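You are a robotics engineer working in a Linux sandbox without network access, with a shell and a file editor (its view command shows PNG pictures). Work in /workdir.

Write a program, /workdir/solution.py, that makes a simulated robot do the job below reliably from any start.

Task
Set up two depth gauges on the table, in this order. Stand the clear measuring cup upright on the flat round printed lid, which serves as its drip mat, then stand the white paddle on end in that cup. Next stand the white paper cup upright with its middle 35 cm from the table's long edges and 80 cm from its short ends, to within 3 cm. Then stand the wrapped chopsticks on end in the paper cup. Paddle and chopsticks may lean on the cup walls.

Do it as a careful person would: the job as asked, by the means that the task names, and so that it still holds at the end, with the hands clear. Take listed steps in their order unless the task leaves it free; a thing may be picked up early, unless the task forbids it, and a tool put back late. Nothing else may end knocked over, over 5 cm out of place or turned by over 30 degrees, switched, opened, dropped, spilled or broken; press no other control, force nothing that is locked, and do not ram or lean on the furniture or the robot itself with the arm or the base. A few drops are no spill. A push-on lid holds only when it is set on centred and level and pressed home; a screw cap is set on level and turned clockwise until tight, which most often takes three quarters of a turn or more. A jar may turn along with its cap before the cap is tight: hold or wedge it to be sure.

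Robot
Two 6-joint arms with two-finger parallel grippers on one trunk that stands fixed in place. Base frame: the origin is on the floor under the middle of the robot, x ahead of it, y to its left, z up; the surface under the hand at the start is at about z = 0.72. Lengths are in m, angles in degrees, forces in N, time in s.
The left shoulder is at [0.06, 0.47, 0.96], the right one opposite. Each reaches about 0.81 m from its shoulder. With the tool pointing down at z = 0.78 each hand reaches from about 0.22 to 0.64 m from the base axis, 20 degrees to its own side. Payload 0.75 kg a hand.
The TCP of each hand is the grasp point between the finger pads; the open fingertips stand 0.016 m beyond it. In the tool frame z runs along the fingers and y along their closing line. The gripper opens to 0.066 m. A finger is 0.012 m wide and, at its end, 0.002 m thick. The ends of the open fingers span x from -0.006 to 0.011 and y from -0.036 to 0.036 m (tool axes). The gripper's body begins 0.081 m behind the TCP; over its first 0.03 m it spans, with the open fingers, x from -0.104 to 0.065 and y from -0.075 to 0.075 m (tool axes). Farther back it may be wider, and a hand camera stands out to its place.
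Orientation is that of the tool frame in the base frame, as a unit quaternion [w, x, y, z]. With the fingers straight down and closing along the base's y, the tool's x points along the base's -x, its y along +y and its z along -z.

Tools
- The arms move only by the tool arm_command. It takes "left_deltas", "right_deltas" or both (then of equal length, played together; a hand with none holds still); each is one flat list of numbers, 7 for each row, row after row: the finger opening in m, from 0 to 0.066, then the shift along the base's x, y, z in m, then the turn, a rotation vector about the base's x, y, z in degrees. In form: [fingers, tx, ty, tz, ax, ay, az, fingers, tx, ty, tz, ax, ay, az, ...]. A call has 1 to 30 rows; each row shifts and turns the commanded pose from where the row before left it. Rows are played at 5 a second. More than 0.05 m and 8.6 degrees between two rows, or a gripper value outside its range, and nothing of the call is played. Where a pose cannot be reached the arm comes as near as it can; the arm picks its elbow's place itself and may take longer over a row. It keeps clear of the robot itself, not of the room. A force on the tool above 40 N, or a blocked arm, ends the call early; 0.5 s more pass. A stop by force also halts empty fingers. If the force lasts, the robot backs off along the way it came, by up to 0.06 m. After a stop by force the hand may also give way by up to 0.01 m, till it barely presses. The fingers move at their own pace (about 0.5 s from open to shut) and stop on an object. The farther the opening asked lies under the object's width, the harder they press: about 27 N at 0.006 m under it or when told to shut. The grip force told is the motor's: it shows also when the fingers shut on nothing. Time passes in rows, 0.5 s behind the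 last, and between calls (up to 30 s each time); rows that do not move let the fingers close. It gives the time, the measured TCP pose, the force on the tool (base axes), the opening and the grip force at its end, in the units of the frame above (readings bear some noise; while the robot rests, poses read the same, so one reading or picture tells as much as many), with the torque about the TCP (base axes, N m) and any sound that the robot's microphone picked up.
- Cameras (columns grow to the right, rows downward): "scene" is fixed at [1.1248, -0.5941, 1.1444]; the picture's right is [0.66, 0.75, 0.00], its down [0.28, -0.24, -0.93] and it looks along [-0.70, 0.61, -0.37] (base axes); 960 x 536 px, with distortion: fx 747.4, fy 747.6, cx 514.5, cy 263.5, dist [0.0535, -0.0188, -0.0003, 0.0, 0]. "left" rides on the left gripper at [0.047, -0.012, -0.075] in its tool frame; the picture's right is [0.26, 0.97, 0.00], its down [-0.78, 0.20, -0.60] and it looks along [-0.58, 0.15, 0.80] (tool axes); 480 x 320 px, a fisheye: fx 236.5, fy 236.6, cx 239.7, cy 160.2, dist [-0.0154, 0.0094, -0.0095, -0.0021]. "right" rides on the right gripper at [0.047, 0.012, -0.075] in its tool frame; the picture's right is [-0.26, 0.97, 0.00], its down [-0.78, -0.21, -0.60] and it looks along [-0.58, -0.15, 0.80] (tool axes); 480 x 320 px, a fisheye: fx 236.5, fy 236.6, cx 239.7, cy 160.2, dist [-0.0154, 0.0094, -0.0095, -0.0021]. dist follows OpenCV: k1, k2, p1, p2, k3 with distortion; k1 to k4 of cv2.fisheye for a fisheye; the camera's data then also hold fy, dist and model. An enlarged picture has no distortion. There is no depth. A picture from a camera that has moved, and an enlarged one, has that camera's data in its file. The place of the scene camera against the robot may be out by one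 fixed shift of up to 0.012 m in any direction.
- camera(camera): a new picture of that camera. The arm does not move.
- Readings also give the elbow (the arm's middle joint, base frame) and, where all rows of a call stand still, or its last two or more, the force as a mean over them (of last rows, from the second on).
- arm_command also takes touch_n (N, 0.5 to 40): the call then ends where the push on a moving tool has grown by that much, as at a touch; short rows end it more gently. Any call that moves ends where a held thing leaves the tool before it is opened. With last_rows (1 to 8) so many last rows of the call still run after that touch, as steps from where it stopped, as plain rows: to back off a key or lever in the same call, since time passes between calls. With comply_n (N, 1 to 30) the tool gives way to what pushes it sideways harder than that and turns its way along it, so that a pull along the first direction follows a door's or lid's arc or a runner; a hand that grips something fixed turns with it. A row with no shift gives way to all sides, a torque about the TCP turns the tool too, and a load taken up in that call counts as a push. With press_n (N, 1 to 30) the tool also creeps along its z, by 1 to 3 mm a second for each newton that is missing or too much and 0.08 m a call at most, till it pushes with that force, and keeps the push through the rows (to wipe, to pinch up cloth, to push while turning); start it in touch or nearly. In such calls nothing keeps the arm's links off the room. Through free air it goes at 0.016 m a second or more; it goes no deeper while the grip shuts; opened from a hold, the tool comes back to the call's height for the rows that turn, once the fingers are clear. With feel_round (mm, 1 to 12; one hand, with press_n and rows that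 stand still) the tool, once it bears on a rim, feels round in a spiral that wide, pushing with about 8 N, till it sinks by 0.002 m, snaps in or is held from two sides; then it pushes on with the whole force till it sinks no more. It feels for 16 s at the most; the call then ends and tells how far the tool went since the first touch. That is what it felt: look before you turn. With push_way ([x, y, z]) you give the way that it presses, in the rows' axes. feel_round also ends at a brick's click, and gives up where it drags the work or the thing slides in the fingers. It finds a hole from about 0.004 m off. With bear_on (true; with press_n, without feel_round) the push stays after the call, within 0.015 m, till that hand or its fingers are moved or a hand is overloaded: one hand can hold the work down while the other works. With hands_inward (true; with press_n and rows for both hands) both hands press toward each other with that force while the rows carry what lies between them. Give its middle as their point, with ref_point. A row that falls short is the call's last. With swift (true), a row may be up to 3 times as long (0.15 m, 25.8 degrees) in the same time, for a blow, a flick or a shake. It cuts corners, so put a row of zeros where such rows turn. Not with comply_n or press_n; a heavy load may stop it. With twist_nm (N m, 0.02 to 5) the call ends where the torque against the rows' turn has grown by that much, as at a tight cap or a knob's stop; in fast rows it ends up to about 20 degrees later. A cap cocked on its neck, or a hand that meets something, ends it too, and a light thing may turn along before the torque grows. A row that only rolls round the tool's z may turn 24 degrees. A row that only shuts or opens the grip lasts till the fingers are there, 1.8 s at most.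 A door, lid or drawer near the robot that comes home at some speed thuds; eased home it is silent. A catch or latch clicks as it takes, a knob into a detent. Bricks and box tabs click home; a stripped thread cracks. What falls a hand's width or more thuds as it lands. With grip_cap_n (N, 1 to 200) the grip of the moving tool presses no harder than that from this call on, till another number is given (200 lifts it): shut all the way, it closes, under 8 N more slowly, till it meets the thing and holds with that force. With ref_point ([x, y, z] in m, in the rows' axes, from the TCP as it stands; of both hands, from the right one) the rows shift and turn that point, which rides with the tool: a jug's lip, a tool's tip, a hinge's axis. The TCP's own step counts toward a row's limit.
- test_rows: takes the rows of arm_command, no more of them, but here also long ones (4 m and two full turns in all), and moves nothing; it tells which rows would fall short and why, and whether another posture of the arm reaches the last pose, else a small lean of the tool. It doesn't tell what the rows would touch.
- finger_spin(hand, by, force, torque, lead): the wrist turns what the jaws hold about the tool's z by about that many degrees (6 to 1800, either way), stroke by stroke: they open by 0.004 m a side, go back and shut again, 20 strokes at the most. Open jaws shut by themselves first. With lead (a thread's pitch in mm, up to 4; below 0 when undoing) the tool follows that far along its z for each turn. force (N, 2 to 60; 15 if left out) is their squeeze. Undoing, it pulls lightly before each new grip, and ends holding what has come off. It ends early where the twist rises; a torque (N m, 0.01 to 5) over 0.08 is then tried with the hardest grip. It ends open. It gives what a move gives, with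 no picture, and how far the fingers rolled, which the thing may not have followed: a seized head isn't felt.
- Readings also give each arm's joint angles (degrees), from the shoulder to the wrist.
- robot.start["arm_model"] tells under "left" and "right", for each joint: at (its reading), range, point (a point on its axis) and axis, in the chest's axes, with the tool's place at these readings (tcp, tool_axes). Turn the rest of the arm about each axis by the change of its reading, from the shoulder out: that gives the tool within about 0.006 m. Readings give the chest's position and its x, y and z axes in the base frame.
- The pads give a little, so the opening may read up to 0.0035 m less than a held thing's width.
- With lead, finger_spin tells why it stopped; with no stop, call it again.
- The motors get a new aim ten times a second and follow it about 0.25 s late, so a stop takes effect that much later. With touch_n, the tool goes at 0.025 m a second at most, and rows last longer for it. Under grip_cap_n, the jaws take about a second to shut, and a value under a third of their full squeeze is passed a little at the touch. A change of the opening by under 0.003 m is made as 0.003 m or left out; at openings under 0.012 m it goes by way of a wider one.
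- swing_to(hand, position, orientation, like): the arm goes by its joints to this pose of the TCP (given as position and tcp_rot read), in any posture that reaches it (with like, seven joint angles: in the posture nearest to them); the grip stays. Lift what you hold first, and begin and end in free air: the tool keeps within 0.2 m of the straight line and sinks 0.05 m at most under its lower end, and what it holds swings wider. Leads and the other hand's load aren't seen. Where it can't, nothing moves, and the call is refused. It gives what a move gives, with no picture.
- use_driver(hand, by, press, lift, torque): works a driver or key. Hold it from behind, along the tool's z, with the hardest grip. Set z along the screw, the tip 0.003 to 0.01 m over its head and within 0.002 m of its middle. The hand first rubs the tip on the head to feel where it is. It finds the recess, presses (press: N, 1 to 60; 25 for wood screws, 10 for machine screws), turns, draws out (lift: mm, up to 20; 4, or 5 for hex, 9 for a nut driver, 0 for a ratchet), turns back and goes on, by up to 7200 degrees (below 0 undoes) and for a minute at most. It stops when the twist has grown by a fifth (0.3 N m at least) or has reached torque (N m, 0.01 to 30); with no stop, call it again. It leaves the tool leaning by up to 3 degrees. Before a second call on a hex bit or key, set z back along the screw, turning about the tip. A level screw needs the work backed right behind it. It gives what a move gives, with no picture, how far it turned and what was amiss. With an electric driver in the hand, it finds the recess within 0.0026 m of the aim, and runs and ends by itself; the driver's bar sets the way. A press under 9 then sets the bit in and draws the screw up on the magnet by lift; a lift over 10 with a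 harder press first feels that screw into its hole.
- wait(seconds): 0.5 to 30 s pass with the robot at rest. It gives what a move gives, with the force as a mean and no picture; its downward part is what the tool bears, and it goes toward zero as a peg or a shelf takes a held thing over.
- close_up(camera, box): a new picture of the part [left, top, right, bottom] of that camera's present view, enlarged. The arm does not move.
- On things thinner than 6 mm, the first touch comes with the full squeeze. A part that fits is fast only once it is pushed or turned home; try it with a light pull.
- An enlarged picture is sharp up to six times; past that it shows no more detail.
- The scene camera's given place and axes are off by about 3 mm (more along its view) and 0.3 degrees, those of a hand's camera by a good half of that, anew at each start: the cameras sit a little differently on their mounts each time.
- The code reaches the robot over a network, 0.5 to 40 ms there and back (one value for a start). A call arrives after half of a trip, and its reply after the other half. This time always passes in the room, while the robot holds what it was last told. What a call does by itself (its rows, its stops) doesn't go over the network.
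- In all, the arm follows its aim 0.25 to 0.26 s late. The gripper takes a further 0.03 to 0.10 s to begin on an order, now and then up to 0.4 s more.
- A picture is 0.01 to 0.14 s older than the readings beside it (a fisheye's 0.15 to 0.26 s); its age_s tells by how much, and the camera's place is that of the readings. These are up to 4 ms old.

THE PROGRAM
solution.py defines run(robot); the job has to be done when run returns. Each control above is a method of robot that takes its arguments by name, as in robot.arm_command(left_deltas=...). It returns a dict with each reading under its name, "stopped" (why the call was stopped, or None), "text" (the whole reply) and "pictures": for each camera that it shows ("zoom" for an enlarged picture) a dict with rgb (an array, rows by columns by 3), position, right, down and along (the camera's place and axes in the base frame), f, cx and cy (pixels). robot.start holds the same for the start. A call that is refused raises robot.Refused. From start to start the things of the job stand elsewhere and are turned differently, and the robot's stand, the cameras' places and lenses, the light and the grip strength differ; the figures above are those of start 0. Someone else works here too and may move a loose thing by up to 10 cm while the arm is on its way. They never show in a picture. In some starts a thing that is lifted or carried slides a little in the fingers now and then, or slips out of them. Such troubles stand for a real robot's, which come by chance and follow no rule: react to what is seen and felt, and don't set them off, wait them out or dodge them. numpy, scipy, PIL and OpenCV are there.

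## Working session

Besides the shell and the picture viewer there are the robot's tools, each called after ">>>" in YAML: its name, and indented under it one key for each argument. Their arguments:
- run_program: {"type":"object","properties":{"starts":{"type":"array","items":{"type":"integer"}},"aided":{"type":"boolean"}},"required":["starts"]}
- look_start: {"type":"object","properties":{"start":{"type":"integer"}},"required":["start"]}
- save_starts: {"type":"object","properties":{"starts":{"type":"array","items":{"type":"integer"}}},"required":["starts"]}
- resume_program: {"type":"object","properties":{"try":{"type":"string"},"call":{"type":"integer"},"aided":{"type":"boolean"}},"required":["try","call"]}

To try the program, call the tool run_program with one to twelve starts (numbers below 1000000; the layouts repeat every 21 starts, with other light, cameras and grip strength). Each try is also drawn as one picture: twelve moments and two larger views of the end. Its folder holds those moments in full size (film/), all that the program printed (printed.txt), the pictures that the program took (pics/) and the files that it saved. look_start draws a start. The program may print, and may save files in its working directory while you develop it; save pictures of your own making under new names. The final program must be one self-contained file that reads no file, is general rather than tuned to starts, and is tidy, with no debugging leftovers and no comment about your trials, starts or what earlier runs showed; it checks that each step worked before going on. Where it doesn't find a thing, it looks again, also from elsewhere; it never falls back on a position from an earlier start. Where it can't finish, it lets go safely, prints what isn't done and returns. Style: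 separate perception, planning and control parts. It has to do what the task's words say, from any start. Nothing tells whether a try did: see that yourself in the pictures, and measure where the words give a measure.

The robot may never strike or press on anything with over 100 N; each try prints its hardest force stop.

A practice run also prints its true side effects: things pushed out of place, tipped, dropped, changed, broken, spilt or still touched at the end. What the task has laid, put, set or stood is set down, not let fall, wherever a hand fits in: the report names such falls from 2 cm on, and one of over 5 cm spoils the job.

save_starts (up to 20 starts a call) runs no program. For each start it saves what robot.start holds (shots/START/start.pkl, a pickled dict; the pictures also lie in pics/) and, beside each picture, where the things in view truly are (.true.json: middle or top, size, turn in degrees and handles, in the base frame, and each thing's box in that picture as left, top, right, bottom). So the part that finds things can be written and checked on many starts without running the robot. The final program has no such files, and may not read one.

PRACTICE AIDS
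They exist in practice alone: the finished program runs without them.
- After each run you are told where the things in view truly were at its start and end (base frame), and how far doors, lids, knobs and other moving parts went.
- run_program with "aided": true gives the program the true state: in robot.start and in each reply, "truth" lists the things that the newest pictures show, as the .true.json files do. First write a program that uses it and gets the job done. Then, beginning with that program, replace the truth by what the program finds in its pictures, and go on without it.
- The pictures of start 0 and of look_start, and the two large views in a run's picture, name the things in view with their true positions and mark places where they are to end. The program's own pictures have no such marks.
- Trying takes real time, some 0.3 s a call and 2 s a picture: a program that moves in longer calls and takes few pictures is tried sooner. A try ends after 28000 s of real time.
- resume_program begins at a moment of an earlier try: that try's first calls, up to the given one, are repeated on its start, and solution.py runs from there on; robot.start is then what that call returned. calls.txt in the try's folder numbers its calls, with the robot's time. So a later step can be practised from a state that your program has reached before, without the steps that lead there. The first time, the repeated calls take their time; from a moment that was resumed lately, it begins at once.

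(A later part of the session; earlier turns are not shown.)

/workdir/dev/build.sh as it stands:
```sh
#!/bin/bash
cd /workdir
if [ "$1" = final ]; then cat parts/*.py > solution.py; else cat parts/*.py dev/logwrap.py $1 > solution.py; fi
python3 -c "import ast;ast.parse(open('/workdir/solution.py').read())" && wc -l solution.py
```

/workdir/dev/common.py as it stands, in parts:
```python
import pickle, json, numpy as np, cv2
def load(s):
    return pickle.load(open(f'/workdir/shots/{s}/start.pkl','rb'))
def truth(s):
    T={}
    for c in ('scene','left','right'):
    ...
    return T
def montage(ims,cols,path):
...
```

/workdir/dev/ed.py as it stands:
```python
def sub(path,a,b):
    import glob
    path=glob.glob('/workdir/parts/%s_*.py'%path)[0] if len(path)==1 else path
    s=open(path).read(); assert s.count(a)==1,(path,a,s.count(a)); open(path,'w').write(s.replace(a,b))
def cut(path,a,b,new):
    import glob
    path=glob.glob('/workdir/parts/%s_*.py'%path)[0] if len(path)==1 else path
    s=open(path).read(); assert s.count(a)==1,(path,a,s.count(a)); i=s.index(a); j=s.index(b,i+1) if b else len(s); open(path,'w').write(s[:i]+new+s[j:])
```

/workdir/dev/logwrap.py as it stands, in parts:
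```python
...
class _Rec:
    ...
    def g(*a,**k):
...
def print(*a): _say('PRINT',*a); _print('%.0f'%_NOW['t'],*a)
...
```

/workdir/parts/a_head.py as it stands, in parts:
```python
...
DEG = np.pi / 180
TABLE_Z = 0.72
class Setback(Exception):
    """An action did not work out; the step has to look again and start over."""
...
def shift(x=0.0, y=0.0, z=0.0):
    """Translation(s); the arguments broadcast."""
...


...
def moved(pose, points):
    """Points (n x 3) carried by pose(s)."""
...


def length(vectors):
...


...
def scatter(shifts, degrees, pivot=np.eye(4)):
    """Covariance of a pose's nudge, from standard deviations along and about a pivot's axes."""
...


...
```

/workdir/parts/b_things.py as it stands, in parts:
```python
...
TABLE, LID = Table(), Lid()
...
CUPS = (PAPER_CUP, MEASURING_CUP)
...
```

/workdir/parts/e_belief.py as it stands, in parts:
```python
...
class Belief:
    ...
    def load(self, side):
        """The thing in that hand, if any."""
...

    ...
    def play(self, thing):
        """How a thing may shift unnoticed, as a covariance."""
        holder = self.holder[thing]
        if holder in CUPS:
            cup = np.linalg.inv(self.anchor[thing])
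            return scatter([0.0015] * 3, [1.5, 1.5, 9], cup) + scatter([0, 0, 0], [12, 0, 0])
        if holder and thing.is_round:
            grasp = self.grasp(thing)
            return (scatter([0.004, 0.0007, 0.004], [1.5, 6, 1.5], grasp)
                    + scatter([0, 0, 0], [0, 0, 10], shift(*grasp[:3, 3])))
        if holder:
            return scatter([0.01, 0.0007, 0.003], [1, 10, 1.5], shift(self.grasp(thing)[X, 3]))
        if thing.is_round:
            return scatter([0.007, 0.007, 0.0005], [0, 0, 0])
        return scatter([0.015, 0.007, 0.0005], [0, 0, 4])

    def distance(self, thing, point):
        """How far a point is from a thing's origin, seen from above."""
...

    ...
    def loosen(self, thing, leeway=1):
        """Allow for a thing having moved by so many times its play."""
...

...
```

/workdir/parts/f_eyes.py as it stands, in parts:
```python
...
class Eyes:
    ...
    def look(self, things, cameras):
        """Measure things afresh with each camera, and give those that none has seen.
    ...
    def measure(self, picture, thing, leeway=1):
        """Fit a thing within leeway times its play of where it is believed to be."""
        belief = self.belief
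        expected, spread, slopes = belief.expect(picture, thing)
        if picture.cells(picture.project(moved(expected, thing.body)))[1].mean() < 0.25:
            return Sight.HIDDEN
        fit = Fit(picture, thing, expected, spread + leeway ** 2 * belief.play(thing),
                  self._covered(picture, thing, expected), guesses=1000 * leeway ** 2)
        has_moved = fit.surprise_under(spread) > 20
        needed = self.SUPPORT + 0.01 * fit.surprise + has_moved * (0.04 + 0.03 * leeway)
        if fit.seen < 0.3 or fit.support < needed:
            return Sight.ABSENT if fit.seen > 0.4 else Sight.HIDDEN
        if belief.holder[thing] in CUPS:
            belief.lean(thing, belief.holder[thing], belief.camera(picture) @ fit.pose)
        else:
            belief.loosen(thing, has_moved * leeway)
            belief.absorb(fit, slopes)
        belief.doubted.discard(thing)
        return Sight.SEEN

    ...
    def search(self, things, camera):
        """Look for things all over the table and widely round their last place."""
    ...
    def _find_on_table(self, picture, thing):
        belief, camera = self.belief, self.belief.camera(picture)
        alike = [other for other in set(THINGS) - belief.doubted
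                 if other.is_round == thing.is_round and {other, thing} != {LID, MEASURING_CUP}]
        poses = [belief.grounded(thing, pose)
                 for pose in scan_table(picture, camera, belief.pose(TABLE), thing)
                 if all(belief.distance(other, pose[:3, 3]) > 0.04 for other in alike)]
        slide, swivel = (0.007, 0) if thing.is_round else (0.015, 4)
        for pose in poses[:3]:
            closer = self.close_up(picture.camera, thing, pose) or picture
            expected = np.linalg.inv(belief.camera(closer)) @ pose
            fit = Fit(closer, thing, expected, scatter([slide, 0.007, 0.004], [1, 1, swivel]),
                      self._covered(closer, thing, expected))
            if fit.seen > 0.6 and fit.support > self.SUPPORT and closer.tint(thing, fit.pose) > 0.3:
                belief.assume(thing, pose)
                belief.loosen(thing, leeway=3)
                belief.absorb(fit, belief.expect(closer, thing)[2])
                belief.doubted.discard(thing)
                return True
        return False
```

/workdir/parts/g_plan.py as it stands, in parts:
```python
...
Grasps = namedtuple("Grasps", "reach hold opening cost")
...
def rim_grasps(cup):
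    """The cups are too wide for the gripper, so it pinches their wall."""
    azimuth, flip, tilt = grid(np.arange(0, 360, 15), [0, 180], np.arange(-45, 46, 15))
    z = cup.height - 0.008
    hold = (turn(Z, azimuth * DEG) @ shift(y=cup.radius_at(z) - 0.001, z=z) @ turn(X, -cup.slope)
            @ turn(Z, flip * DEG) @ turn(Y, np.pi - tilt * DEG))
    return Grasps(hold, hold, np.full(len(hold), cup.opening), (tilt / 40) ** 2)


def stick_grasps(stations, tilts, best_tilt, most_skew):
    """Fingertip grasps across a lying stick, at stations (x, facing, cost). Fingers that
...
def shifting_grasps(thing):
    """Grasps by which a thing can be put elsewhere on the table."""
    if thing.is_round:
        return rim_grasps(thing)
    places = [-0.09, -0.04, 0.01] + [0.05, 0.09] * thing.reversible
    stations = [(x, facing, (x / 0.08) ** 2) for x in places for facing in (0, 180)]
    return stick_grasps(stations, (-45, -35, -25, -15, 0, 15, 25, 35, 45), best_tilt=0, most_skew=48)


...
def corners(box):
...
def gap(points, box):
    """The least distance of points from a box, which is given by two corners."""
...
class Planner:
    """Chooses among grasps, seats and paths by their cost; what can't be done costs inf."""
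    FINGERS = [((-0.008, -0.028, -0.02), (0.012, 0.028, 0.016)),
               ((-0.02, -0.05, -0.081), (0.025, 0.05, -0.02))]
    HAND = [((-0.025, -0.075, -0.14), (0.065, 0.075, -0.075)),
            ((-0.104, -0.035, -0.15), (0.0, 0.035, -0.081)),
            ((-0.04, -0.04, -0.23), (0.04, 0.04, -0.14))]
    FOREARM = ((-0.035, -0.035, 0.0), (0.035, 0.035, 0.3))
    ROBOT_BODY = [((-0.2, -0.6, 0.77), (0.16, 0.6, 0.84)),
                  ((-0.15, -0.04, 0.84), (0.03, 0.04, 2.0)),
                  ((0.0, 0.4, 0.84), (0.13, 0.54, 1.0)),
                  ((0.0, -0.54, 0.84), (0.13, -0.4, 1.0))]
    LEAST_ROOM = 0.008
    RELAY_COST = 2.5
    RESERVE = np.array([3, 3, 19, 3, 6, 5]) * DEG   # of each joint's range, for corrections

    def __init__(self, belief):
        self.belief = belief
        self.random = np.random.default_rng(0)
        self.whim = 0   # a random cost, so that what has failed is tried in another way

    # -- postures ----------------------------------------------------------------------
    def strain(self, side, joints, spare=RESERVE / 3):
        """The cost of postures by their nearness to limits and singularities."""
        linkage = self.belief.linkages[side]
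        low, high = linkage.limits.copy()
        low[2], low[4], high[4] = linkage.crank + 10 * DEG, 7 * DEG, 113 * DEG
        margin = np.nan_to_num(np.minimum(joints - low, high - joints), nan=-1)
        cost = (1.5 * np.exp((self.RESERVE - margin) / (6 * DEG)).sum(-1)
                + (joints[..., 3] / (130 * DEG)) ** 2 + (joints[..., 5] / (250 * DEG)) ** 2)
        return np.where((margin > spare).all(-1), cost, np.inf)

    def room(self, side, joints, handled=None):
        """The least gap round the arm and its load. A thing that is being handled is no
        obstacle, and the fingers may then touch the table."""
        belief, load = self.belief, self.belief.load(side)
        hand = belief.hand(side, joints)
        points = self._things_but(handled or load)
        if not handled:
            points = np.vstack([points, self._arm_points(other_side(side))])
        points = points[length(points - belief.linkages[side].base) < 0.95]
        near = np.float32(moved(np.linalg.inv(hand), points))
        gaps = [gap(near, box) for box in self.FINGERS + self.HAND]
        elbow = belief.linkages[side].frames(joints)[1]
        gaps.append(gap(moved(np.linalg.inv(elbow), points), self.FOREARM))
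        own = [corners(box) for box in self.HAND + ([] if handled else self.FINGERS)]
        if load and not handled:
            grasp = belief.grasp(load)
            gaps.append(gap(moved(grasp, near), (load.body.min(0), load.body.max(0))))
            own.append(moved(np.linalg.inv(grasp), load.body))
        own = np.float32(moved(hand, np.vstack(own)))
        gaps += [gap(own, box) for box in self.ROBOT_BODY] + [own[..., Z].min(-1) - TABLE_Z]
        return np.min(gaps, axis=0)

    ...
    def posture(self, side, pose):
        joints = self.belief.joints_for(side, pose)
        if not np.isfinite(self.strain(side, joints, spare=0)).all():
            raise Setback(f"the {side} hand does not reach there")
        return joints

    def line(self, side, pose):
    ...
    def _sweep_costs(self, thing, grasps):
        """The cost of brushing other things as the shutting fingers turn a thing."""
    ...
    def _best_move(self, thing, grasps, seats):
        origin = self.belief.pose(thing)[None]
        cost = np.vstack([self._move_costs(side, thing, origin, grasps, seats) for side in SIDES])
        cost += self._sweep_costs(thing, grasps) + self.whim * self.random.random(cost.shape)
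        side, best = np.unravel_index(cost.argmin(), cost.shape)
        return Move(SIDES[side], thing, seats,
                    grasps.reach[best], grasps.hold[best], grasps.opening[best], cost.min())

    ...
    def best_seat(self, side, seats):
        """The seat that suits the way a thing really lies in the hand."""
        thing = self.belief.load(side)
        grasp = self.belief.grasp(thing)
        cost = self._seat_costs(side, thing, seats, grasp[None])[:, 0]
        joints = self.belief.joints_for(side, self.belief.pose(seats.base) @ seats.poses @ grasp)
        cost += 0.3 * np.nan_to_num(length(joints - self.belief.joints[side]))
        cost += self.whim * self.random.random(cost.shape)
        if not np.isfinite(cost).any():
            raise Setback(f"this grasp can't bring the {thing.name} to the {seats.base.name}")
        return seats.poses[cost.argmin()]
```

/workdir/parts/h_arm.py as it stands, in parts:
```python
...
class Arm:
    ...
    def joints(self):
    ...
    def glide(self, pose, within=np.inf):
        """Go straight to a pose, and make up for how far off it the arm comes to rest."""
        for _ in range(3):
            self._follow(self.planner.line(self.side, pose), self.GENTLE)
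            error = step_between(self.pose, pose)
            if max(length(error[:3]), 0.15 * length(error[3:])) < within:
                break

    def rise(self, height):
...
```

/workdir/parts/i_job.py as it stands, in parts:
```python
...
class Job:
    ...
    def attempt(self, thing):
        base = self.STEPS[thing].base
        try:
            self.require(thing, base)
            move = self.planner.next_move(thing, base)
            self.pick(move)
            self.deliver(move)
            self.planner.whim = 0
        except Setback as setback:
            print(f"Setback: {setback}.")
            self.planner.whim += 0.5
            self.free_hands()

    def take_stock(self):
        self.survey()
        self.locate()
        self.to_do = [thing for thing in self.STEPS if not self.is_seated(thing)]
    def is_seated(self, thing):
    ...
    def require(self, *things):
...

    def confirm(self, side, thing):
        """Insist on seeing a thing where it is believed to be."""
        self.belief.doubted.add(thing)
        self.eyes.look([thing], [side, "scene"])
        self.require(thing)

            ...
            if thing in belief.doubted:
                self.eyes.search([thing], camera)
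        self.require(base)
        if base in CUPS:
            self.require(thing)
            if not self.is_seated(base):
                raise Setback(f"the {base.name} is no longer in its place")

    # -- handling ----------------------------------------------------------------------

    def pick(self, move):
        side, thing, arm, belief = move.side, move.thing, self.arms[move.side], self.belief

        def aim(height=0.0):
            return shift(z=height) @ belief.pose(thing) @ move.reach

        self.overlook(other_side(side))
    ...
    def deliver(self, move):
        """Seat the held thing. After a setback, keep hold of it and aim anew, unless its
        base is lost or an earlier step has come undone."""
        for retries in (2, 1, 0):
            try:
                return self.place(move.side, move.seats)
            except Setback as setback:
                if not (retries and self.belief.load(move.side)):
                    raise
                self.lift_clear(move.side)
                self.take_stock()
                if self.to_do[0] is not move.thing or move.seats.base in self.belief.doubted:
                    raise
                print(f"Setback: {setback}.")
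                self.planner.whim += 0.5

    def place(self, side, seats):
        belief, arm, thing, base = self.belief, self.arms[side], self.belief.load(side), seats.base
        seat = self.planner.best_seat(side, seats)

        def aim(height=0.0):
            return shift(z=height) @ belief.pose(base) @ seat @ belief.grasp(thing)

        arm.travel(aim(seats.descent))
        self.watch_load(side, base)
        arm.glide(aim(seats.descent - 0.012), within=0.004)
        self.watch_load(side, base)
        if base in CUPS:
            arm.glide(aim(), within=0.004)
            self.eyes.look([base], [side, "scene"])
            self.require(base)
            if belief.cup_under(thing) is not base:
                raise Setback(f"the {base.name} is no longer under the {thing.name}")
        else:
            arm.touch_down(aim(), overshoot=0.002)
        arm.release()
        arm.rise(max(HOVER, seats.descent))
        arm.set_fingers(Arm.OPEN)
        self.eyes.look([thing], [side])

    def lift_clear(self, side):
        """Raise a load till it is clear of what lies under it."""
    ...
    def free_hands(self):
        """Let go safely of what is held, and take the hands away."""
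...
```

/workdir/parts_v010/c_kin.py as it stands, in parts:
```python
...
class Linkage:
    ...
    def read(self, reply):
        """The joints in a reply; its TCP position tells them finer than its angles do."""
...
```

```bash
cd /workdir/dev && cat > an6.py <<'E'
from lib import *
import re,collections
from scipy.optimize import minimize
D=pickle.load(open('../runs/014_start114/probe.pkl','rb'))
for k,v in collections.Counter(re.sub(r'[\d.]+|, ','',t.split('(',1)[-1].split(';')[0]) for *_,t in D).items(): print(v,k)
def edges(b,n=4):
    C=corners(b); return np.vstack([np.linspace(a,c,n) for a,c in itertools.combinations(C,2) if (a!=c).sum()==1])
hit=[];free=[]
for side,P,q,t in D:
    m=re.search(r'\(row (\d+): the arm would meet the robot.s body; short by ([\d.]+)',t)
    if m and int(m[1])>1: hit.append(shift(x=.0035)@P[int(m[1])-1])
    elif 'every' in t: free.append(P[-1])
hit=np.array(hit); free=np.array(free)
def sd(p,box):
    lo,hi=np.array(box); d=np.maximum(lo-p,p-hi); return (length(np.maximum(d,0))+np.minimum(d.max(-1),0)).min(-1)
boxes=Planner.FINGERS+Planner.HAND
def G(P,deck): return np.array([sd(moved(P,edges(b)),deck) for b in boxes]).T
def f(v):
    deck=((-.2,-v[0],v[1]),(v[2],v[0],v[3])); g=G(hit,deck).min(1)-v[4]; h=np.minimum(G(free,deck).min(1)-v[4],0)
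    return np.log1p((g/.005)**2).sum()+np.log1p((h/.005)**2).sum()
r=minimize(f,[.6,.77,.16,.84,.005],method='Powell'); print(r.x*1000,r.fun); v=r.x
deck=((-.2,-v[0],v[1]),(v[2],v[0],v[3])); g=G(hit,deck)-v[4]
for i in range(5):
    s=g.argmin(1)==i; print(i,s.sum(),np.percentile(g[s,i]*1000,[0,10,25,50,75,90,100]) if s.any() else '')
for i in np.argsort(-g.min(1))[:15]: print(g[i]*1000,hit[i][:3,3]*100,hit[i][:3,2]*10,hit[i][:3,0]*10)
print(np.sort(G(free,deck).min(1)-v[4])[:20]*1000)
# the case of start 114
P=shift(.2523,.132,.7624); P[:3,:3]=Rotation.from_quat([.694,-.668,-.18,-.197]).as_matrix(); print(G(P[None],deck)*1000-v[4]*1000, G(P[None],Planner.ROBOT_BODY[0])*1000)
E
python3 an6.py | cut -c1-160
```

```text
175 every row is in reach
290 row : the arm would meet the robot's body
33 row : joint  at its end ( is at the shoulder)
2 row : the arm can't take that pose from this postureTraceback (most recent call last):
  File "/workdir/dev/an6.py", line 21, in <module>
    r=minimize(f,[.6,.77,.16,.84,.005],method='Powell'); print(r.x*1000,r.fun); v=r.x
    res = _minimize_powell(fun, x0, args, callback, bounds, **options)
    fval = func(x)
    fx = function(np.copy(x), *(wrapper_args + args))
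  File "/workdir/dev/an6.py", line 19, in f
    deck=((-.2,-v[0],v[1]),(v[2],v[0],v[3])); g=G(hit,deck).min(1)-v[4]; h=np.minimum(G(free,deck).min(1)-v[4],0)
                                                ~^^^^^^^^^^
  File "/workdir/dev/an6.py", line 17, in G
    def G(P,deck): return np.array([sd(moved(P,edges(b)),deck) for b in boxes]).T
                                               ~~~~~^^^
  File "/workdir/dev/an6.py", line 7, in edges
    C=corners(b); return np.vstack([np.linspace(a,c,n) for a,c in itertools.combinations(C,2) if (a!=c).sum()==1])
                                                                  ^^^^^^^^^
NameError: name 'itertools' is not defined. Did you forget to import 'itertools'?
```

```bash
cd /workdir/dev && sed -i 's/import re,collections/import re,collections,itertools/' an6.py && python3 an6.py | cut -c1-160
```

```text
175 every row is in reach
290 row : the arm would meet the robot's body
33 row : joint  at its end ( is at the shoulder)
2 row : the arm can't take that pose from this posture
[347355.3    895.6   2747.9    901.9     -2.2] 51.880518841000274
0 23 [-0.8 -0.8 -0.8 -0.6 -0.3 10.2 53.5]
1 17 [-0.8 -0.8 -0.7 -0.6 -0.4  0.1  0.6]
2 82 [-0.9 -0.8 -0.6 -0.4  1.2  2.3 39.0]
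3 84 [-0.9 -0.7 -0.5 -0.1  0.9  3.2 51.4]
4 84 [-0.9 -0.8 -0.6 -0.1  0.8  2.6  8.0]
[  53.5   64.4   66.4  123.7  130.1] [ 19.5 -43.0  97.5] [ 6.9 -3.4 -6.4] [-6.2  1.7 -7.7]
[  63.2   75.8  105.7   51.4  137.9] [ 18.1 -52.4  98.1] [ 2.7 -7.2 -6.4] [ 3.0 -5.7  7.7]
[  62.5   75.4  105.7   50.9  137.5] [ 16.8  47.9  98.0] [ 2.7  7.2 -6.4] [ 2.8  5.8  7.7]
[  56.9   68.6   97.5   44.4  130.6] [ 23.0 -40.8  97.5] [ 6.9  3.4 -6.4] [ 5.1  3.9  7.7]
[  58.1   58.0   39.0  102.5   85.0] [ 16.8  39.4  97.5] [-0.6 -9.4 -3.4] [ 0.1  3.4 -9.4]
[  44.2   56.2   85.4   32.0  118.2] [ 18.8 -54.1  96.2] [ 2.3 -7.4 -6.4] [ 2.9 -5.7  7.7]
[ 16.1  28.0  31.2  87.0  93.9] [ 19.5 -37.5  93.7] [ 6.8  3.6 -6.4] [-5.3 -3.6 -7.7]
[  12.4   37.5   82.0   67.8  143.1] [ 17.4  49.4  93.5] [ 2.5  2.9 -9.2] [ 1.7  9.2  3.4]
[ 140.2   78.3    9.0   22.1    8.0] [ 20.2  55.1  73.4] [-3.4 -0.3 -9.4] [-9.3 -1.0  3.4]
[ 64.5  64.6  77.6   7.0  87.0] [ 23.0 -55.4  97.8] [ 5.3 -7.8 -3.4] [ 1.5 -3.1  9.4]
[ 141.1   80.0   20.9   11.1    6.6] [ 24.4  40.6  73.7] [ -0.0   0.0 -10.0] [-5.6 -8.3 -0.0]
[ 135.3   70.4    6.5   10.7    7.9] [ 27.3 -21.6  73.4] [ 2.8 -1.9 -9.4] [-5.6 -8.3 -0.0]
[ 141.4   80.2   21.1   11.3    6.4] [ 25.1  26.1  73.6] [ -0.1  -0.0 -10.0] [ 1.3 -9.9 -0.0]
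[ 138.0   75.7    6.1   19.8    9.2] [ 25.9 -25.3  73.6] [ 0.6 -3.4 -9.4] [ 1.1 -9.3  3.4]
[ 141.7   80.4   21.1   11.6    5.8] [25.1 -4.2 73.6] [ -0.1  -0.1 -10.0] [-5.2  8.6 -0.0]
[-0.9 -0.9 -0.9 -0.9 -0.9 -0.9 -0.8 -0.8 -0.8 -0.8 -0.8 -0.8 -0.8 -0.7 -0.7 -0.7 -0.7 -0.7 -0.7 -0.7]
[[ 113.2   54.0    0.1    4.2    2.0]] [[ 63.7  40.4  15.3  55.5  56.1]]
```

```bash
cd /workdir/dev && python3 - <<'E'
s=open('an6.py').read()
s=s.replace("r=minimize(f,[.6,.77,.16,.84,.005],method='Powell')","from scipy.optimize import differential_evolution as de\nr=de(f,[(.5,.7),(.73,.8),(.12,.2),(.82,.88),(0,.04)],maxiter=25,popsize=8,seed=0,polish=False)")
s=s.replace("def G(P,deck): return np.array([sd(moved(P,edges(b)),deck) for b in boxes]).T","EB=[edges(b) for b in boxes]\ndef G(P,deck): return np.array([sd(moved(P,e),deck) for e in EB]).T")
open('an6.py','w').write(s)
E
time python3 an6.py | cut -c1-160
```

```text
175 every row is in reach
290 row : the arm would meet the robot's body
33 row : joint  at its end ( is at the shoulder)
2 row : the arm can't take that pose from this posture
[ 613.8  798.6  183.9  820.2    0.2] 363.16124459751717
0 53 [ -7.6  -3.7  -0.4   3.4  49.4  71.8 135.1]
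1 84 [-10.7  -5.4  -3.1  -0.5   2.2   6.0  15.2]
2 102 [-10.9  -9.4  -7.5  -4.4  -1.0   5.5 119.2]
3 49 [-10.6 -10.0  -8.0  -5.6  14.8  83.4 130.6]
4 2 [-7.2 -7.0 -6.7 -6.1 -5.6 -5.2 -5.0]
[ 135.1  143.6  145.6  202.9  209.4] [ 19.5 -43.0  97.5] [ 6.9 -3.4 -6.4] [-6.2  1.7 -7.7]
[ 143.8  157.0  187.9  130.6  217.1] [ 18.1 -52.4  98.1] [ 2.7 -7.2 -6.4] [ 3.0 -5.7  7.7]
[ 142.2  155.7  186.6  130.1  216.7] [ 16.8  47.9  98.0] [ 2.7  7.2 -6.4] [ 2.8  5.8  7.7]
[ 141.7  147.8  176.7  123.7  209.8] [ 23.0 -40.8  97.5] [ 6.9  3.4 -6.4] [ 5.1  3.9  7.7]
[ 137.6  137.6  119.2  182.0  164.6] [ 16.8  39.4  97.5] [-0.6 -9.4 -3.4] [ 0.1  3.4 -9.4]
[ 125.8  138.5  168.7  111.2  197.5] [ 18.8 -54.1  96.2] [ 2.3 -7.4 -6.4] [ 2.9 -5.7  7.7]
[  95.4  107.2  110.5  166.3  173.2] [ 19.5 -37.5  93.7] [ 6.8  3.6 -6.4] [-5.3 -3.6 -7.7]
[  91.7  116.8  161.2  147.0  222.4] [ 17.4  49.4  93.5] [ 2.5  2.9 -9.2] [ 1.7  9.2  3.4]
[ 146.9  143.8  156.8   86.2  166.2] [ 23.0 -55.4  97.8] [ 5.3 -7.8 -3.4] [ 1.5 -3.1  9.4]
[  94.8  107.1  136.8   82.7  169.1] [ 20.9  34.2  93.3] [ 3.8 -6.7 -6.4] [ 2.5 -5.9  7.7]
[  80.2   90.8   92.4  150.2  156.4] [ 18.8 -43.0  92.3] [ 4.8 -6.1 -6.3] [-2.8  5.8 -7.7]
[  73.4   85.8   89.6  144.6  151.7] [ 18.8 -46.9  91.4] [ 1.7 -7.5 -6.4] [-1.0  6.4 -7.7]
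[  72.6   85.7   91.0  143.7  150.7] [ 18.1  57.5  91.3] [-0.7  7.7 -6.3] [-0.7 -6.4 -7.7]
[  68.9   82.1   86.8  140.4  147.7] [ 20.2  46.4  90.9] [ 3.9 -6.6 -6.4] [-3.3  5.5 -7.7]
[  67.5   97.0  135.9  162.8  205.0] [ 18.1  54.0  90.7] [-1.7  3.0 -9.4] [ 4.1 -8.4 -3.4]
[-10.3  -9.2  -8.5  -6.7  -5.5  -5.1  -4.8  -3.8  -2.6  -1.6  -0.2   0.2   0.6   0.8   1.0   1.3   1.3   1.4   3.9   4.2]
[[42.6 16.8 -6.3 33.8 49.0]] [[ 63.7  40.4  15.3  55.5  56.1]]
real	0m13.706s
user	0m11.199s
sys	0m2.699s
```

```bash
cd /workdir/dev && cp -r ../parts ../parts_v012 && python3 - <<'E'
from ed import *
sub('f',"belief.loosen(thing, has_moved * leeway)","belief.loosen(thing, has_moved * leeway * (1 + np.sqrt(fit.surprise)))")
sub('e',"scatter([0.007, 0.007, 0.0005], [0, 0, 0])","scatter([0.007, 0.007, 0.0003], [0, 0, 0])")
sub('e',"scatter([0.015, 0.007, 0.0005], [0, 0, 4])","scatter([0.015, 0.007, 0.0003], [0, 0, 4])")
sub('f',"belief.loosen(thing, leeway=3)\n                belief.absorb","belief.loosen(thing, leeway=5)\n                belief.absorb")
sub('g',"np.arange(-45, 46, 15))","np.arange(-60, 61, 15))")
sub('g',"    return Grasps(hold, hold, np.full(len(hold), cup.opening), (tilt / 40) ** 2)","    return Grasps(hold, hold, np.full(len(hold), cup.opening), (tilt / 40) ** 2 + (tilt / 52) ** 10)")
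sub('g',"    return stick_grasps(stations, (-45, -35, -25, -15, 0, 15, 25, 35, 45), best_tilt=0, most_skew=48)","    tilts = (-45, -35, -25, -15, 0, 15, 25, 35, 45)\n    return stick_grasps(stations, tilts, best_tilt=0, most_skew=48)")
sub('g',"((-0.2, -0.6, 0.77), (0.16, 0.6, 0.84))","((-0.2, -0.62, 0.78), (0.175, 0.62, 0.84))")
sub('g',"        self.whim = 0   # a random cost, so that what has failed is tried in another way\n","""        self.latest_aim = []    # (side, joints), once there is one
        self.shunned = []
""")
sub('g',"""        return np.where((margin > spare).all(-1), cost, np.inf)
""","""        for arm, posture in self.shunned:
            cost += (arm == side) * 2 * np.exp(-(length(joints - posture) / (30 * DEG)) ** 2)
        return np.where((margin > spare).all(-1), cost, np.inf)

    def shun(self):
        \"\"\"Make the posture last aimed at costlier, so that what failed is done another way.\"\"\"
        self.shunned += self.latest_aim
""")
sub('g',"""            raise Setback(f"the {side} hand does not reach there")
""","""            raise Setback(f"the {side} hand does not reach there")
        self.latest_aim = [(side, joints.reshape(-1, 6)[-1])]
""")
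sub('g',"        cost += self._sweep_costs(thing, grasps) + self.whim * self.random.random(cost.shape)","        cost += self._sweep_costs(thing, grasps)")
sub('g',"        cost += self.whim * self.random.random(cost.shape)\n","")
sub('i',"""            self.planner.whim = 0
        except Setback as setback:
            print(f"Setback: {setback}.")
            self.planner.whim += 0.5
            self.free_hands()
""","""        except Setback as setback:
            self.note(setback)
            self.free_hands()

    def note(self, setback):
        print(f"Setback: {setback}.")
        self.planner.shun()
""")
sub('i',"""                print(f"Setback: {setback}.")
                self.planner.whim += 0.5
""","""                self.note(setback)
""")
cut('i',"    def confirm(self","    # -- handling",'''    def require_near(self, thing, pose):
        self.require(thing)
        if self.belief.distance(thing, pose[:3, 3]) > 0.03:
            raise Setback(f"the {thing.name} has moved")

    def confirm(self, side, thing):
        """Insist on seeing a thing where it is believed to be."""
        pose = self.belief.pose(thing)
        self.belief.doubted.add(thing)
        self.eyes.look([thing], [side, "scene"])
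        self.require_near(thing, pose)

    def watch_load(self, side, base=TABLE):
        """See how a thing lies in the fingers now, and that its base is still in place."""
        belief, thing, pose = self.belief, self.belief.load(side), self.belief.pose(base)
        belief.loosen(thing, leeway=0.3)
        self.eyes.look([thing] if base is TABLE else [thing, base], [side, "scene"])
        for camera in (side, "scene"):
            if thing in belief.doubted:
                self.eyes.search([thing], camera)
        self.require_near(base, pose)
        if base in CUPS:
            self.require(thing)
            if not self.is_seated(base):
                raise Setback(f"the {base.name} is no longer in its place")

''')
E
cat >> an6.py <<'E'
own=np.vstack([corners(b) for b in Planner.HAND+Planner.FINGERS]); own2=np.vstack([corners(b) for b in Planner.HAND])
for o in own,own2:
  for name,S in (('low',hit[(hit[:,2,3]<.78)&(hit[:,0,3]>.21)]),('mid',hit[(hit[:,2,3]>.78)&(hit[:,2,3]<.9)&(hit[:,0,3]>.21)])):
    g=np.min([gap(np.float32(moved(S,o)),b) for b in Planner.ROBOT_BODY],0)*1000; print(name,len(S),np.percentile(g,[0,10,25,50,75,90,100]))
E
python3 an6.py | tail -4; (python3 t_plan.py 0 21 > o1.txt &  python3 t_plan.py 100 140 0.1 > o2.txt; wait); cut -c1-200 o1.txt; grep -c . o2.txt; grep -B1 -A1 -E "Setback|Not done" o2.txt | cut -c1-200 | uniq | head -30
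```

```text
low 158 [  0.0   0.0   0.0   0.0   1.4   6.0  19.5]
mid 51 [  0.0   0.0   0.0   0.0   3.5   7.7  20.6]
low 158 [  0.0   0.0   0.0   0.0   2.4  12.0  30.3]
mid 51 [  0.0   0.0   0.0   0.0  21.2  34.4  54.5]
 0 | r mea 0.1 t5 | l padR 11.0/6.9 t15 | r pad 1.5 t10 | r pap 0.4 t6 | l cho 2.9 t10 | room 23 [62, 56, 137, 54, 136] T 151 cpu 4
 1 | r mea 2.9 t45 | l pad 6.6/6.6 t20 | r pap 0.2 t6 | l cho 1.6 t30 | room 23 [88, 131, 48, 152] T 135 cpu 4
 2 | r mea 0.4 t16 | l padR 13.0/7.5 t25 | r pad 1.7 t20 | r pap 0.1 t6 | l cho 3.3 t20 | room 20 [65, 85, 127, 54, 160] T 146 cpu 4
 3 | r mea 1.0 t30 | l padR inf/6.0 t0 | r pad 1.4 t20 | r pap 0.4 t6 | l cho 2.4 t20 | room 8 [57, 63, 127, 59, 136] T 155 cpu 4
 4 | r mea 0.1 t5 | l padR 5.9/5.6 t0 | r pad 1.6 t10 | r pap 0.3 t6 | l cho 2.6 t20 | room 23 [62, 58, 136, 54, 179] T 150 cpu 4
 5 | r mea 0.1 t5 | l padR inf/8.8 t15 | l pad 3.1 t20 | r pap 0.9 t16 | l cho 4.1/5.0 t20 sk12 | room 15 [62, 57, 128, 183, 136] T 148 cpu 4
 6 | r mea 0.1 t5 | l padR 10.6/5.2 t0 | r pad 2.1 t10 | r pap 0.4 t6 | l cho 4.2/4.3 t20 sk12 | room 15 [64, 63, 138, 64, 136] T 143 cpu 5
 7 | r mea 1.0 t30 | l pad 9.2/11.6 t31 sk25 | r pap 2.8 t31 | l cho 1.7 t30 | room 17 [53, 198, 177, 158] T 127 cpu 4
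 8 | r mea 2.4 t45 | l padR inf/10.6 t35 sk24 | r pad 1.6 t20 | r pap 1.2 t31 | l cho 2.6 t0 | room 14 [53, 64, 157, 79, 141] T 155 cpu 5
 9 | r mea 1.0 t30 | r pad 4.8/6.7 t40 sk12 | r pap 0.3 t6 | l cho 3.4 t20 | room 16 [62, 210, 74, 136] T 116 cpu 4
10 | r mea 0.3 t16 | l padR inf/6.4 t15 | r pad 1.4 t20 | r pap 0.1 t6 | l cho 2.1 t20 | room 18 [63, 58, 127, 61, 138] T 146 cpu 5
11 | r mea 0.6 t16 | l padR inf/7.2 t25 | r pad 1.3 t10 | r pap 0.3 t6 | l cho 1.5 t20 | room 27 [62, 60, 130, 57, 160] T 150 cpu 5
12 | r mea 0.1 t5 | l pad 2.5 t20 | r pap 1.5 t31 | l cho 2.4 t20 | room 22 [63, 150, 150, 177] T 128 cpu 5
13 | r mea 2.4 t45 | l padR inf/9.6 t35 sk12 | r pad 1.6 t20 | r pap 0.3 t6 | l cho 1.2 t10 | room 24 [71, 77, 139, 68, 152] T 149 cpu 5
14 | r mea 0.1 t5 | l padR inf/5.3 t15 | r pad 1.4 t10 | r pap 0.4 t6 | r cho 1.5 t30 | room 27 [63, 57, 134, 137, 242] T 139 cpu 5
15 | r mea 0.3 t16 | l pad 4.1/4.4 t20 | l pap 1.2 t31 | l cho 5.3/8.0 t30 sk12 | room 13 [72, 179, 54, 136] T 119 cpu 5
16 | r mea 0.4 t5 | l padR inf/6.6 t25 | r pad 1.7 t20 | r papR 9.5/4.2 t6 | l pap 0.1 t6 | l cho 1.1 t20 | room 24 [52, 58, 160, 46, 53, 161] T 168 cpu 12
17 | r mea 1.4 t30 | l padR inf/6.4 t15 | r pad 1.4 t20 | r pap 0.3 t6 | l cho 2.5 t30 | room 20 [51, 68, 128, 55, 136] T 154 cpu 5
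18 | r mea 0.9 t30 | l padR inf/10.6 t35 sk24 | r pad 1.0 t10 | r pap 0.7 t16 | l cho 2.1 t10 | room 27 [62, 56, 133, 58, 154] T 146 cpu 5
19 | r mea 2.5 t45 | l padR inf/4.8 t15 | r pad 0.9 t20 | r pap 0.7 t16 | l cho 4.7/5.3 t10 sk12 | room 16 [145, 60, 127, 62, 153] T 151 cpu 5
20 | r mea 2.4 t45 | l padR inf/4.6 t15 | r pad 1.2 t10 | r pap 0.3 t6 | l cho 1.2 t10 | room 28 [68, 62, 135, 65, 150] T 146 cpu 5
40
```

```bash
cd /workdir/dev && python3 - <<'E'
from ed import *
cut('g',"        own = [corners(box) for box in self.HAND + ([] if handled","        return np.min(gaps, axis=0)",'''        own = [corners(box) for box in self.FINGERS + self.HAND]
        if load and not handled:
            grasp = belief.grasp(load)
            gaps.append(gap(moved(grasp, near), (load.body.min(0), load.body.max(0))))
            own.append(moved(np.linalg.inv(grasp), load.body))
        own = [np.float32(moved(hand, part)) for part in own]
        gaps += [gap(part, box) for part in own for box in self.ROBOT_BODY]
        gaps += [part[..., Z].min(-1) - TABLE_Z
                 for part in own[len(self.FINGERS) if handled else 0:]]
''')
cut('i',"                self.lift_clear(move.side)\n                self.take_stock()","    def place(",'''                self.note(setback)
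            self.lift_clear(move.side)
            self.take_stock()
            self.require(move.seats.base)
            if self.to_do[0] is not move.thing:
                raise Setback("an earlier step has come undone")

''')
sub('h',"""            if max(length(error[:3]), 0.15 * length(error[3:])) < within:
                break
""","""            miss = max(length(error[:3]), 0.15 * length(error[3:])) - within
            if miss < 0:
                break
        if miss > 0.01:
            raise Setback(f"the {self.side} arm is held up")
""")
E
(python3 t_plan.py 140 200 0.1 > o1.txt &  python3 t_plan.py 200 260 0.1 > o2.txt; wait); cat o1.txt o2.txt | grep -A1 -E "Setback|Not done" | cut -c1-200 | uniq | head -30; cat o1.txt o2.txt | grep -c ' t60'; ./build.sh
```

```text
Setback: there is no clear way for the right hand.
201 lid[47.0 -9.0]27 | r mea 0.2 t5 | l pad 2.8 t30 | r pap 1.8 t31 | l cho 1.8 t20 | room 23 [62, 155, 211, 136] T 129 cpu 3
--
Setback: there is no clear way for the left hand.
244 cho[37.0 -0.0]-5 | r mea 2.4 t45 | l padR inf/11.2 t35 sk12 | r pad 1.7 t30 | r pap 0.3 t6 | l cho 1.7 t10 | room 17 [71, 73, 129, 51, 136] T 151 cpu 6
0
1670 solution.py
```

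>>> run_program:
  starts: [112,114,119,120,121,122,123,124,125,126]
  aided: true

```text
start 112: the program ran to its end; ended at 237 s after 146 calls; force stops 0; side effects: none; picture: runs/015_start112/film.png
truly, at the start (base frame, m): measuring cup middle [0.651, -0.198, 0.765], turned 114.0 degrees; moulded cup lid middle [0.473, -0.207, 0.722], turned 97.0 degrees; mixing paddle middle [0.7, 0.246, 0.724], turned 49.0 degrees; beaker top [0.651, -0.198, 0.724], turned 114.0 degrees; paper cup middle [0.327, -0.308, 0.773], turned -175.0 degrees; first drawing table top [0.6, -0.05, 0.72], turned 180.0 degrees; wrapped chopsticks middle [0.448, 0.303, 0.722], turned 39.0 degrees; line cup top [0.327, -0.308, 0.724], turned -175.0 degrees; soup spoon middle [0.544, -0.55, 0.726], turned 180.0 degrees
truly, at the end (base frame, m): measuring cup middle [0.471, -0.206, 0.77], turned -172.0 degrees; moulded cup lid middle [0.473, -0.207, 0.722], turned 97.0 degrees; mixing paddle middle [0.442, -0.184, 0.824], turned -38.0 degrees; beaker top [0.471, -0.206, 0.729], turned -172.0 degrees; paper cup middle [0.608, -0.051, 0.773], turned -113.0 degrees; first drawing table top [0.6, -0.05, 0.72], turned 180.0 degrees; wrapped chopsticks middle [0.578, -0.043, 0.813], turned -17.0 degrees; line cup top [0.608, -0.051, 0.724], turned -113.0 degrees

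start 114: the program ran to its end; ended at 254 s after 158 calls; force stops 0; side effects: none; picture: runs/015_start114/film.png
truly, at the start (base frame, m): measuring cup middle [0.693, -0.469, 0.765], turned 8.0 degrees; moulded cup lid middle [0.685, -0.231, 0.722], turned -156.0 degrees; mixing paddle middle [0.555, 0.137, 0.724], turned 70.0 degrees; beaker top [0.693, -0.469, 0.724], turned 8.0 degrees; paper cup middle [0.299, -0.287, 0.773], turned -94.0 degrees; first drawing table top [0.55, -0.1, 0.72], turned -180.0 degrees; wrapped chopsticks middle [0.278, 0.268, 0.722], turned 86.0 degrees; line cup top [0.299, -0.287, 0.724], turned -94.0 degrees; soup spoon middle [0.603, -0.6, 0.726], turned 180.0 degrees
truly, at the end (base frame, m): measuring cup middle [0.685, -0.229, 0.77], turned 32.0 degrees; moulded cup lid middle [0.686, -0.23, 0.722], turned -156.0 degrees; mixing paddle middle [0.672, -0.263, 0.825], turned 69.0 degrees; beaker top [0.685, -0.229, 0.729], turned 32.0 degrees; paper cup middle [0.551, -0.097, 0.773], turned -178.0 degrees; first drawing table top [0.55, -0.1, 0.72], turned -180.0 degrees; wrapped chopsticks middle [0.544, -0.066, 0.813], turned -85.0 degrees; line cup top [0.551, -0.097, 0.724], turned -178.0 degrees

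start 119: the program ran to its end; ended at 293 s after 186 calls; force stops 0; side effects: none; picture: runs/015_start119/film.png
truly, at the start (base frame, m): measuring cup middle [0.449, -0.431, 0.765], turned -99.0 degrees; moulded cup lid middle [0.532, -0.254, 0.722], turned -148.0 degrees; mixing paddle middle [0.509, 0.154, 0.724], turned -146.0 degrees; beaker top [0.449, -0.431, 0.724], turned -99.0 degrees; paper cup middle [0.304, -0.44, 0.773], turned -159.0 degrees; first drawing table top [0.55, -0.1, 0.72], turned -180.0 degrees; wrapped chopsticks middle [0.351, 0.139, 0.722], turned 104.0 degrees; line cup top [0.304, -0.44, 0.724], turned -159.0 degrees; soup spoon middle [0.488, -0.6, 0.726], turned 180.0 degrees
truly, at the end (base frame, m): measuring cup middle [0.536, -0.257, 0.77], turned -91.0 degrees; moulded cup lid middle [0.532, -0.255, 0.722], turned -148.0 degrees; mixing paddle middle [0.564, -0.282, 0.824], turned 138.0 degrees; beaker top [0.536, -0.257, 0.729], turned -91.0 degrees; paper cup middle [0.551, -0.094, 0.773], turned -17.0 degrees; first drawing table top [0.55, -0.1, 0.72], turned -180.0 degrees; wrapped chopsticks middle [0.521, -0.088, 0.813], turned -11.0 degrees; line cup top [0.551, -0.094, 0.724], turned -17.0 degrees; soup spoon middle [0.488, -0.6, 0.726], turned 180.0 degrees
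112 Setback: the left hand does not reach there.

start 120: the program ran to its end; ended at 242 s after 157 calls; force stops 0; side effects: none; picture: runs/015_start120/film.png
truly, at the start (base frame, m): measuring cup middle [0.637, -0.32, 0.765], turned 60.0 degrees; moulded cup lid middle [0.532, -0.158, 0.722], turned -63.0 degrees; mixing paddle middle [0.504, 0.353, 0.724], turned 88.0 degrees; beaker top [0.637, -0.32, 0.724], turned 60.0 degrees; paper cup middle [0.254, -0.106, 0.773], turned -50.0 degrees; first drawing table top [0.55, 0.0, 0.72], turned -180.0 degrees; wrapped chopsticks middle [0.256, 0.329, 0.722], turned 86.0 degrees; line cup top [0.254, -0.106, 0.724], turned -50.0 degrees; soup spoon middle [0.502, -0.5, 0.726], turned 180.0 degrees
truly, at the end (base frame, m): measuring cup middle [0.53, -0.154, 0.77], turned 88.0 degrees; moulded cup lid middle [0.532, -0.158, 0.722], turned -63.0 degrees; mixing paddle middle [0.502, -0.131, 0.824], turned -38.0 degrees; beaker top [0.53, -0.154, 0.729], turned 88.0 degrees; paper cup middle [0.554, -0.003, 0.773], turned 26.0 degrees; first drawing table top [0.55, 0.0, 0.72], turned -180.0 degrees; wrapped chopsticks middle [0.536, 0.023, 0.813], turned 120.0 degrees; soup spoon middle [0.502, -0.5, 0.726], turned 180.0 degrees
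207 Setback: lost sight of the paper cup.

start 121: the program ran to its end; ended at 374 s after 234 calls; force stops 0; side effects: none; picture: runs/015_start121/film.png
truly, at the start (base frame, m): measuring cup middle [0.574, -0.339, 0.765], turned -99.0 degrees; moulded cup lid middle [0.514, -0.136, 0.722], turned -146.0 degrees; mixing paddle middle [0.639, 0.251, 0.724], turned 107.0 degrees; beaker top [0.574, -0.339, 0.724], turned -99.0 degrees; paper cup middle [0.457, -0.275, 0.773], turned 17.0 degrees; first drawing table top [0.5, 0.15, 0.72], turned 180.0 degrees; wrapped chopsticks middle [0.433, 0.354, 0.722], turned -159.0 degrees; line cup top [0.457, -0.275, 0.724], turned 17.0 degrees
truly, at the end (base frame, m): measuring cup middle [0.516, -0.133, 0.77], turned -131.0 degrees; moulded cup lid middle [0.517, -0.135, 0.722], turned -147.0 degrees; mixing paddle middle [0.519, -0.097, 0.825], turned -95.0 degrees; beaker top [0.516, -0.133, 0.729], turned -131.0 degrees; paper cup middle [0.492, 0.147, 0.773], turned 95.0 degrees; first drawing table top [0.5, 0.15, 0.72], turned 180.0 degrees; wrapped chopsticks middle [0.52, 0.162, 0.813], turned -150.0 degrees; line cup top [0.492, 0.147, 0.724], turned 95.0 degrees

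start 122: the program ran to its end; ended at 423 s after 257 calls; force stops 0; side effects: none; picture: runs/015_start122/film.png
truly, at the start (base frame, m): measuring cup middle [0.521, -0.313, 0.765], turned 84.0 degrees; moulded cup lid middle [0.671, -0.176, 0.722], turned 143.0 degrees; mixing paddle middle [0.55, 0.126, 0.724], turned -103.0 degrees; beaker top [0.521, -0.313, 0.724], turned 84.0 degrees; paper cup middle [0.382, -0.306, 0.773], turned -161.0 degrees; first drawing table top [0.5, -0.05, 0.72], turned 180.0 degrees; wrapped chopsticks middle [0.377, 0.225, 0.722], turned 45.0 degrees; line cup top [0.382, -0.306, 0.724], turned -161.0 degrees; soup spoon middle [0.605, -0.585, 0.726], turned 180.0 degrees
truly, at the end (base frame, m): measuring cup middle [0.665, -0.175, 0.77], turned 23.0 degrees; moulded cup lid middle [0.671, -0.176, 0.722], turned 143.0 degrees; mixing paddle middle [0.702, -0.173, 0.824], turned -176.0 degrees; beaker top [0.665, -0.175, 0.729], turned 23.0 degrees; paper cup middle [0.499, -0.059, 0.773], turned 164.0 degrees; first drawing table top [0.5, -0.05, 0.72], turned 180.0 degrees; wrapped chopsticks middle [0.502, -0.028, 0.813], turned 83.0 degrees; line cup top [0.499, -0.059, 0.724], turned 164.0 degrees
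166 Setback: the paddle slipped out of the fingers.
261 Setback: the paddle slipped out of the fingers.

start 123: the program ran to its end; ended at 103 s after 63 calls; force stops 0; side effects: none; picture: runs/015_start123/film.png
truly, at the start (base frame, m): measuring cup middle [0.683, -0.497, 0.765], turned -125.0 degrees; moulded cup lid middle [0.683, -0.296, 0.722], turned 36.0 degrees; mixing paddle middle [0.677, 0.211, 0.724], turned 93.0 degrees; beaker top [0.683, -0.497, 0.724], turned -125.0 degrees; paper cup middle [0.333, -0.372, 0.773], turned -117.0 degrees; first drawing table top [0.5, 0.0, 0.72], turned 180.0 degrees; wrapped chopsticks middle [0.425, 0.118, 0.722], turned 163.0 degrees; line cup top [0.333, -0.372, 0.724], turned -117.0 degrees
truly, at the end (base frame, m): measuring cup middle [0.687, -0.301, 0.77], turned -95.0 degrees; moulded cup lid middle [0.684, -0.296, 0.722], turned 36.0 degrees; mixing paddle middle [0.752, 0.165, 0.724], turned 93.0 degrees; beaker top [0.687, -0.301, 0.729], turned -95.0 degrees; paper cup middle [0.333, -0.372, 0.773], turned -117.0 degrees; first drawing table top [0.5, 0.0, 0.72], turned 180.0 degrees; wrapped chopsticks middle [0.425, 0.118, 0.722], turned 163.0 degrees; line cup top [0.333, -0.372, 0.724], turned -117.0 degrees
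86 Setback: the paddle has moved.
93 Setback: neither hand can bring the paddle to the measuring cup.
93 Setback: neither hand can bring the paddle to the measuring cup.
93 Setback: neither hand can bring the paddle to the measuring cup.
93 Setback: neither hand can bring the paddle to the measuring cup.
93 Setback: neither hand can bring the paddle to the measuring cup.
93 Setback: neither hand can bring the paddle to the measuring cup.
93 Setback: neither hand can bring the paddle to the measuring cup.
93 Setback: neither hand can bring the paddle to the measuring cup.
93 Not done: the paddle on end in the measuring cup.
93 Not done: the paper cup upright in the middle of the table.
93 Not done: the chopsticks on end in the paper cup.

start 124: the program ran to its end; ended at 340 s after 228 calls; force stops 0; side effects: none; picture: runs/015_start124/film.png
truly, at the start (base frame, m): measuring cup middle [0.763, -0.395, 0.765], turned -108.0 degrees; moulded cup lid middle [0.496, -0.409, 0.722], turned 80.0 degrees; mixing paddle middle [0.566, 0.132, 0.724], turned 150.0 degrees; beaker top [0.763, -0.395, 0.724], turned -108.0 degrees; paper cup middle [0.334, -0.356, 0.773], turned 127.0 degrees; first drawing table top [0.5, 0.0, 0.72], turned -180.0 degrees; wrapped chopsticks middle [0.274, 0.15, 0.722], turned -52.0 degrees; line cup top [0.334, -0.356, 0.724], turned 127.0 degrees
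truly, at the end (base frame, m): measuring cup middle [0.499, -0.407, 0.77], turned -21.0 degrees; moulded cup lid middle [0.5, -0.404, 0.722], turned 80.0 degrees; mixing paddle middle [0.511, -0.441, 0.824], turned 109.0 degrees; beaker top [0.499, -0.407, 0.729], turned -21.0 degrees; paper cup middle [0.501, -0.001, 0.773], turned -97.0 degrees; first drawing table top [0.5, 0.0, 0.72], turned -180.0 degrees; wrapped chopsticks middle [0.484, -0.03, 0.816], turned -101.0 degrees; line cup top [0.501, -0.001, 0.724], turned -97.0 degrees

start 125: the program ran to its end; ended at 294 s after 185 calls; force stops 0; side effects: none; picture: runs/015_start125/film.png
truly, at the start (base frame, m): measuring cup middle [0.747, -0.36, 0.765], turned 179.0 degrees; moulded cup lid middle [0.669, -0.242, 0.722], turned -174.0 degrees; mixing paddle middle [0.622, 0.313, 0.724], turned 17.0 degrees; beaker top [0.747, -0.36, 0.724], turned 179.0 degrees; paper cup middle [0.403, -0.297, 0.773], turned 59.0 degrees; first drawing table top [0.45, 0.0, 0.72], turned 180.0 degrees; wrapped chopsticks middle [0.399, 0.347, 0.722], turned -75.0 degrees; line cup top [0.403, -0.297, 0.724], turned 59.0 degrees; soup spoon middle [0.555, -0.572, 0.726], turned 180.0 degrees
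truly, at the end (base frame, m): measuring cup middle [0.662, -0.243, 0.77], turned 180.0 degrees; moulded cup lid middle [0.669, -0.242, 0.722], turned -174.0 degrees; mixing paddle middle [0.684, -0.213, 0.824], turned -125.0 degrees; beaker top [0.662, -0.243, 0.729], turned 180.0 degrees; paper cup middle [0.447, 0.003, 0.773], turned 144.0 degrees; first drawing table top [0.45, 0.0, 0.72], turned 180.0 degrees; wrapped chopsticks middle [0.476, -0.005, 0.813], turned 166.0 degrees; line cup top [0.447, 0.003, 0.724], turned 144.0 degrees

start 126: the program ran to its end; ended at 314 s after 190 calls; force stops 0; side effects: none; picture: runs/015_start126/film.png
truly, at the start (base frame, m): measuring cup middle [0.588, -0.372, 0.765], turned 52.0 degrees; moulded cup lid middle [0.499, -0.19, 0.722], turned -179.0 degrees; mixing paddle middle [0.605, 0.312, 0.724], turned -125.0 degrees; beaker top [0.588, -0.372, 0.724], turned 52.0 degrees; paper cup middle [0.27, -0.278, 0.773], turned 115.0 degrees; first drawing table top [0.5, -0.05, 0.72], turned -180.0 degrees; wrapped chopsticks middle [0.293, 0.104, 0.722], turned 164.0 degrees; line cup top [0.27, -0.278, 0.724], turned 115.0 degrees; soup spoon middle [0.487, -0.55, 0.726], turned 180.0 degrees
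truly, at the end (base frame, m): measuring cup middle [0.504, -0.193, 0.77], turned 71.0 degrees; moulded cup lid middle [0.5, -0.189, 0.722], turned -179.0 degrees; mixing paddle middle [0.525, -0.223, 0.824], turned 125.0 degrees; beaker top [0.504, -0.193, 0.729], turned 71.0 degrees; paper cup middle [0.498, -0.048, 0.773], turned -134.0 degrees; first drawing table top [0.5, -0.05, 0.72], turned -180.0 degrees; wrapped chopsticks middle [0.526, -0.06, 0.813], turned 156.0 degrees; line cup top [0.498, -0.048, 0.724], turned -134.0 degrees; soup spoon middle [0.487, -0.55, 0.726], turned 180.0 degrees
```

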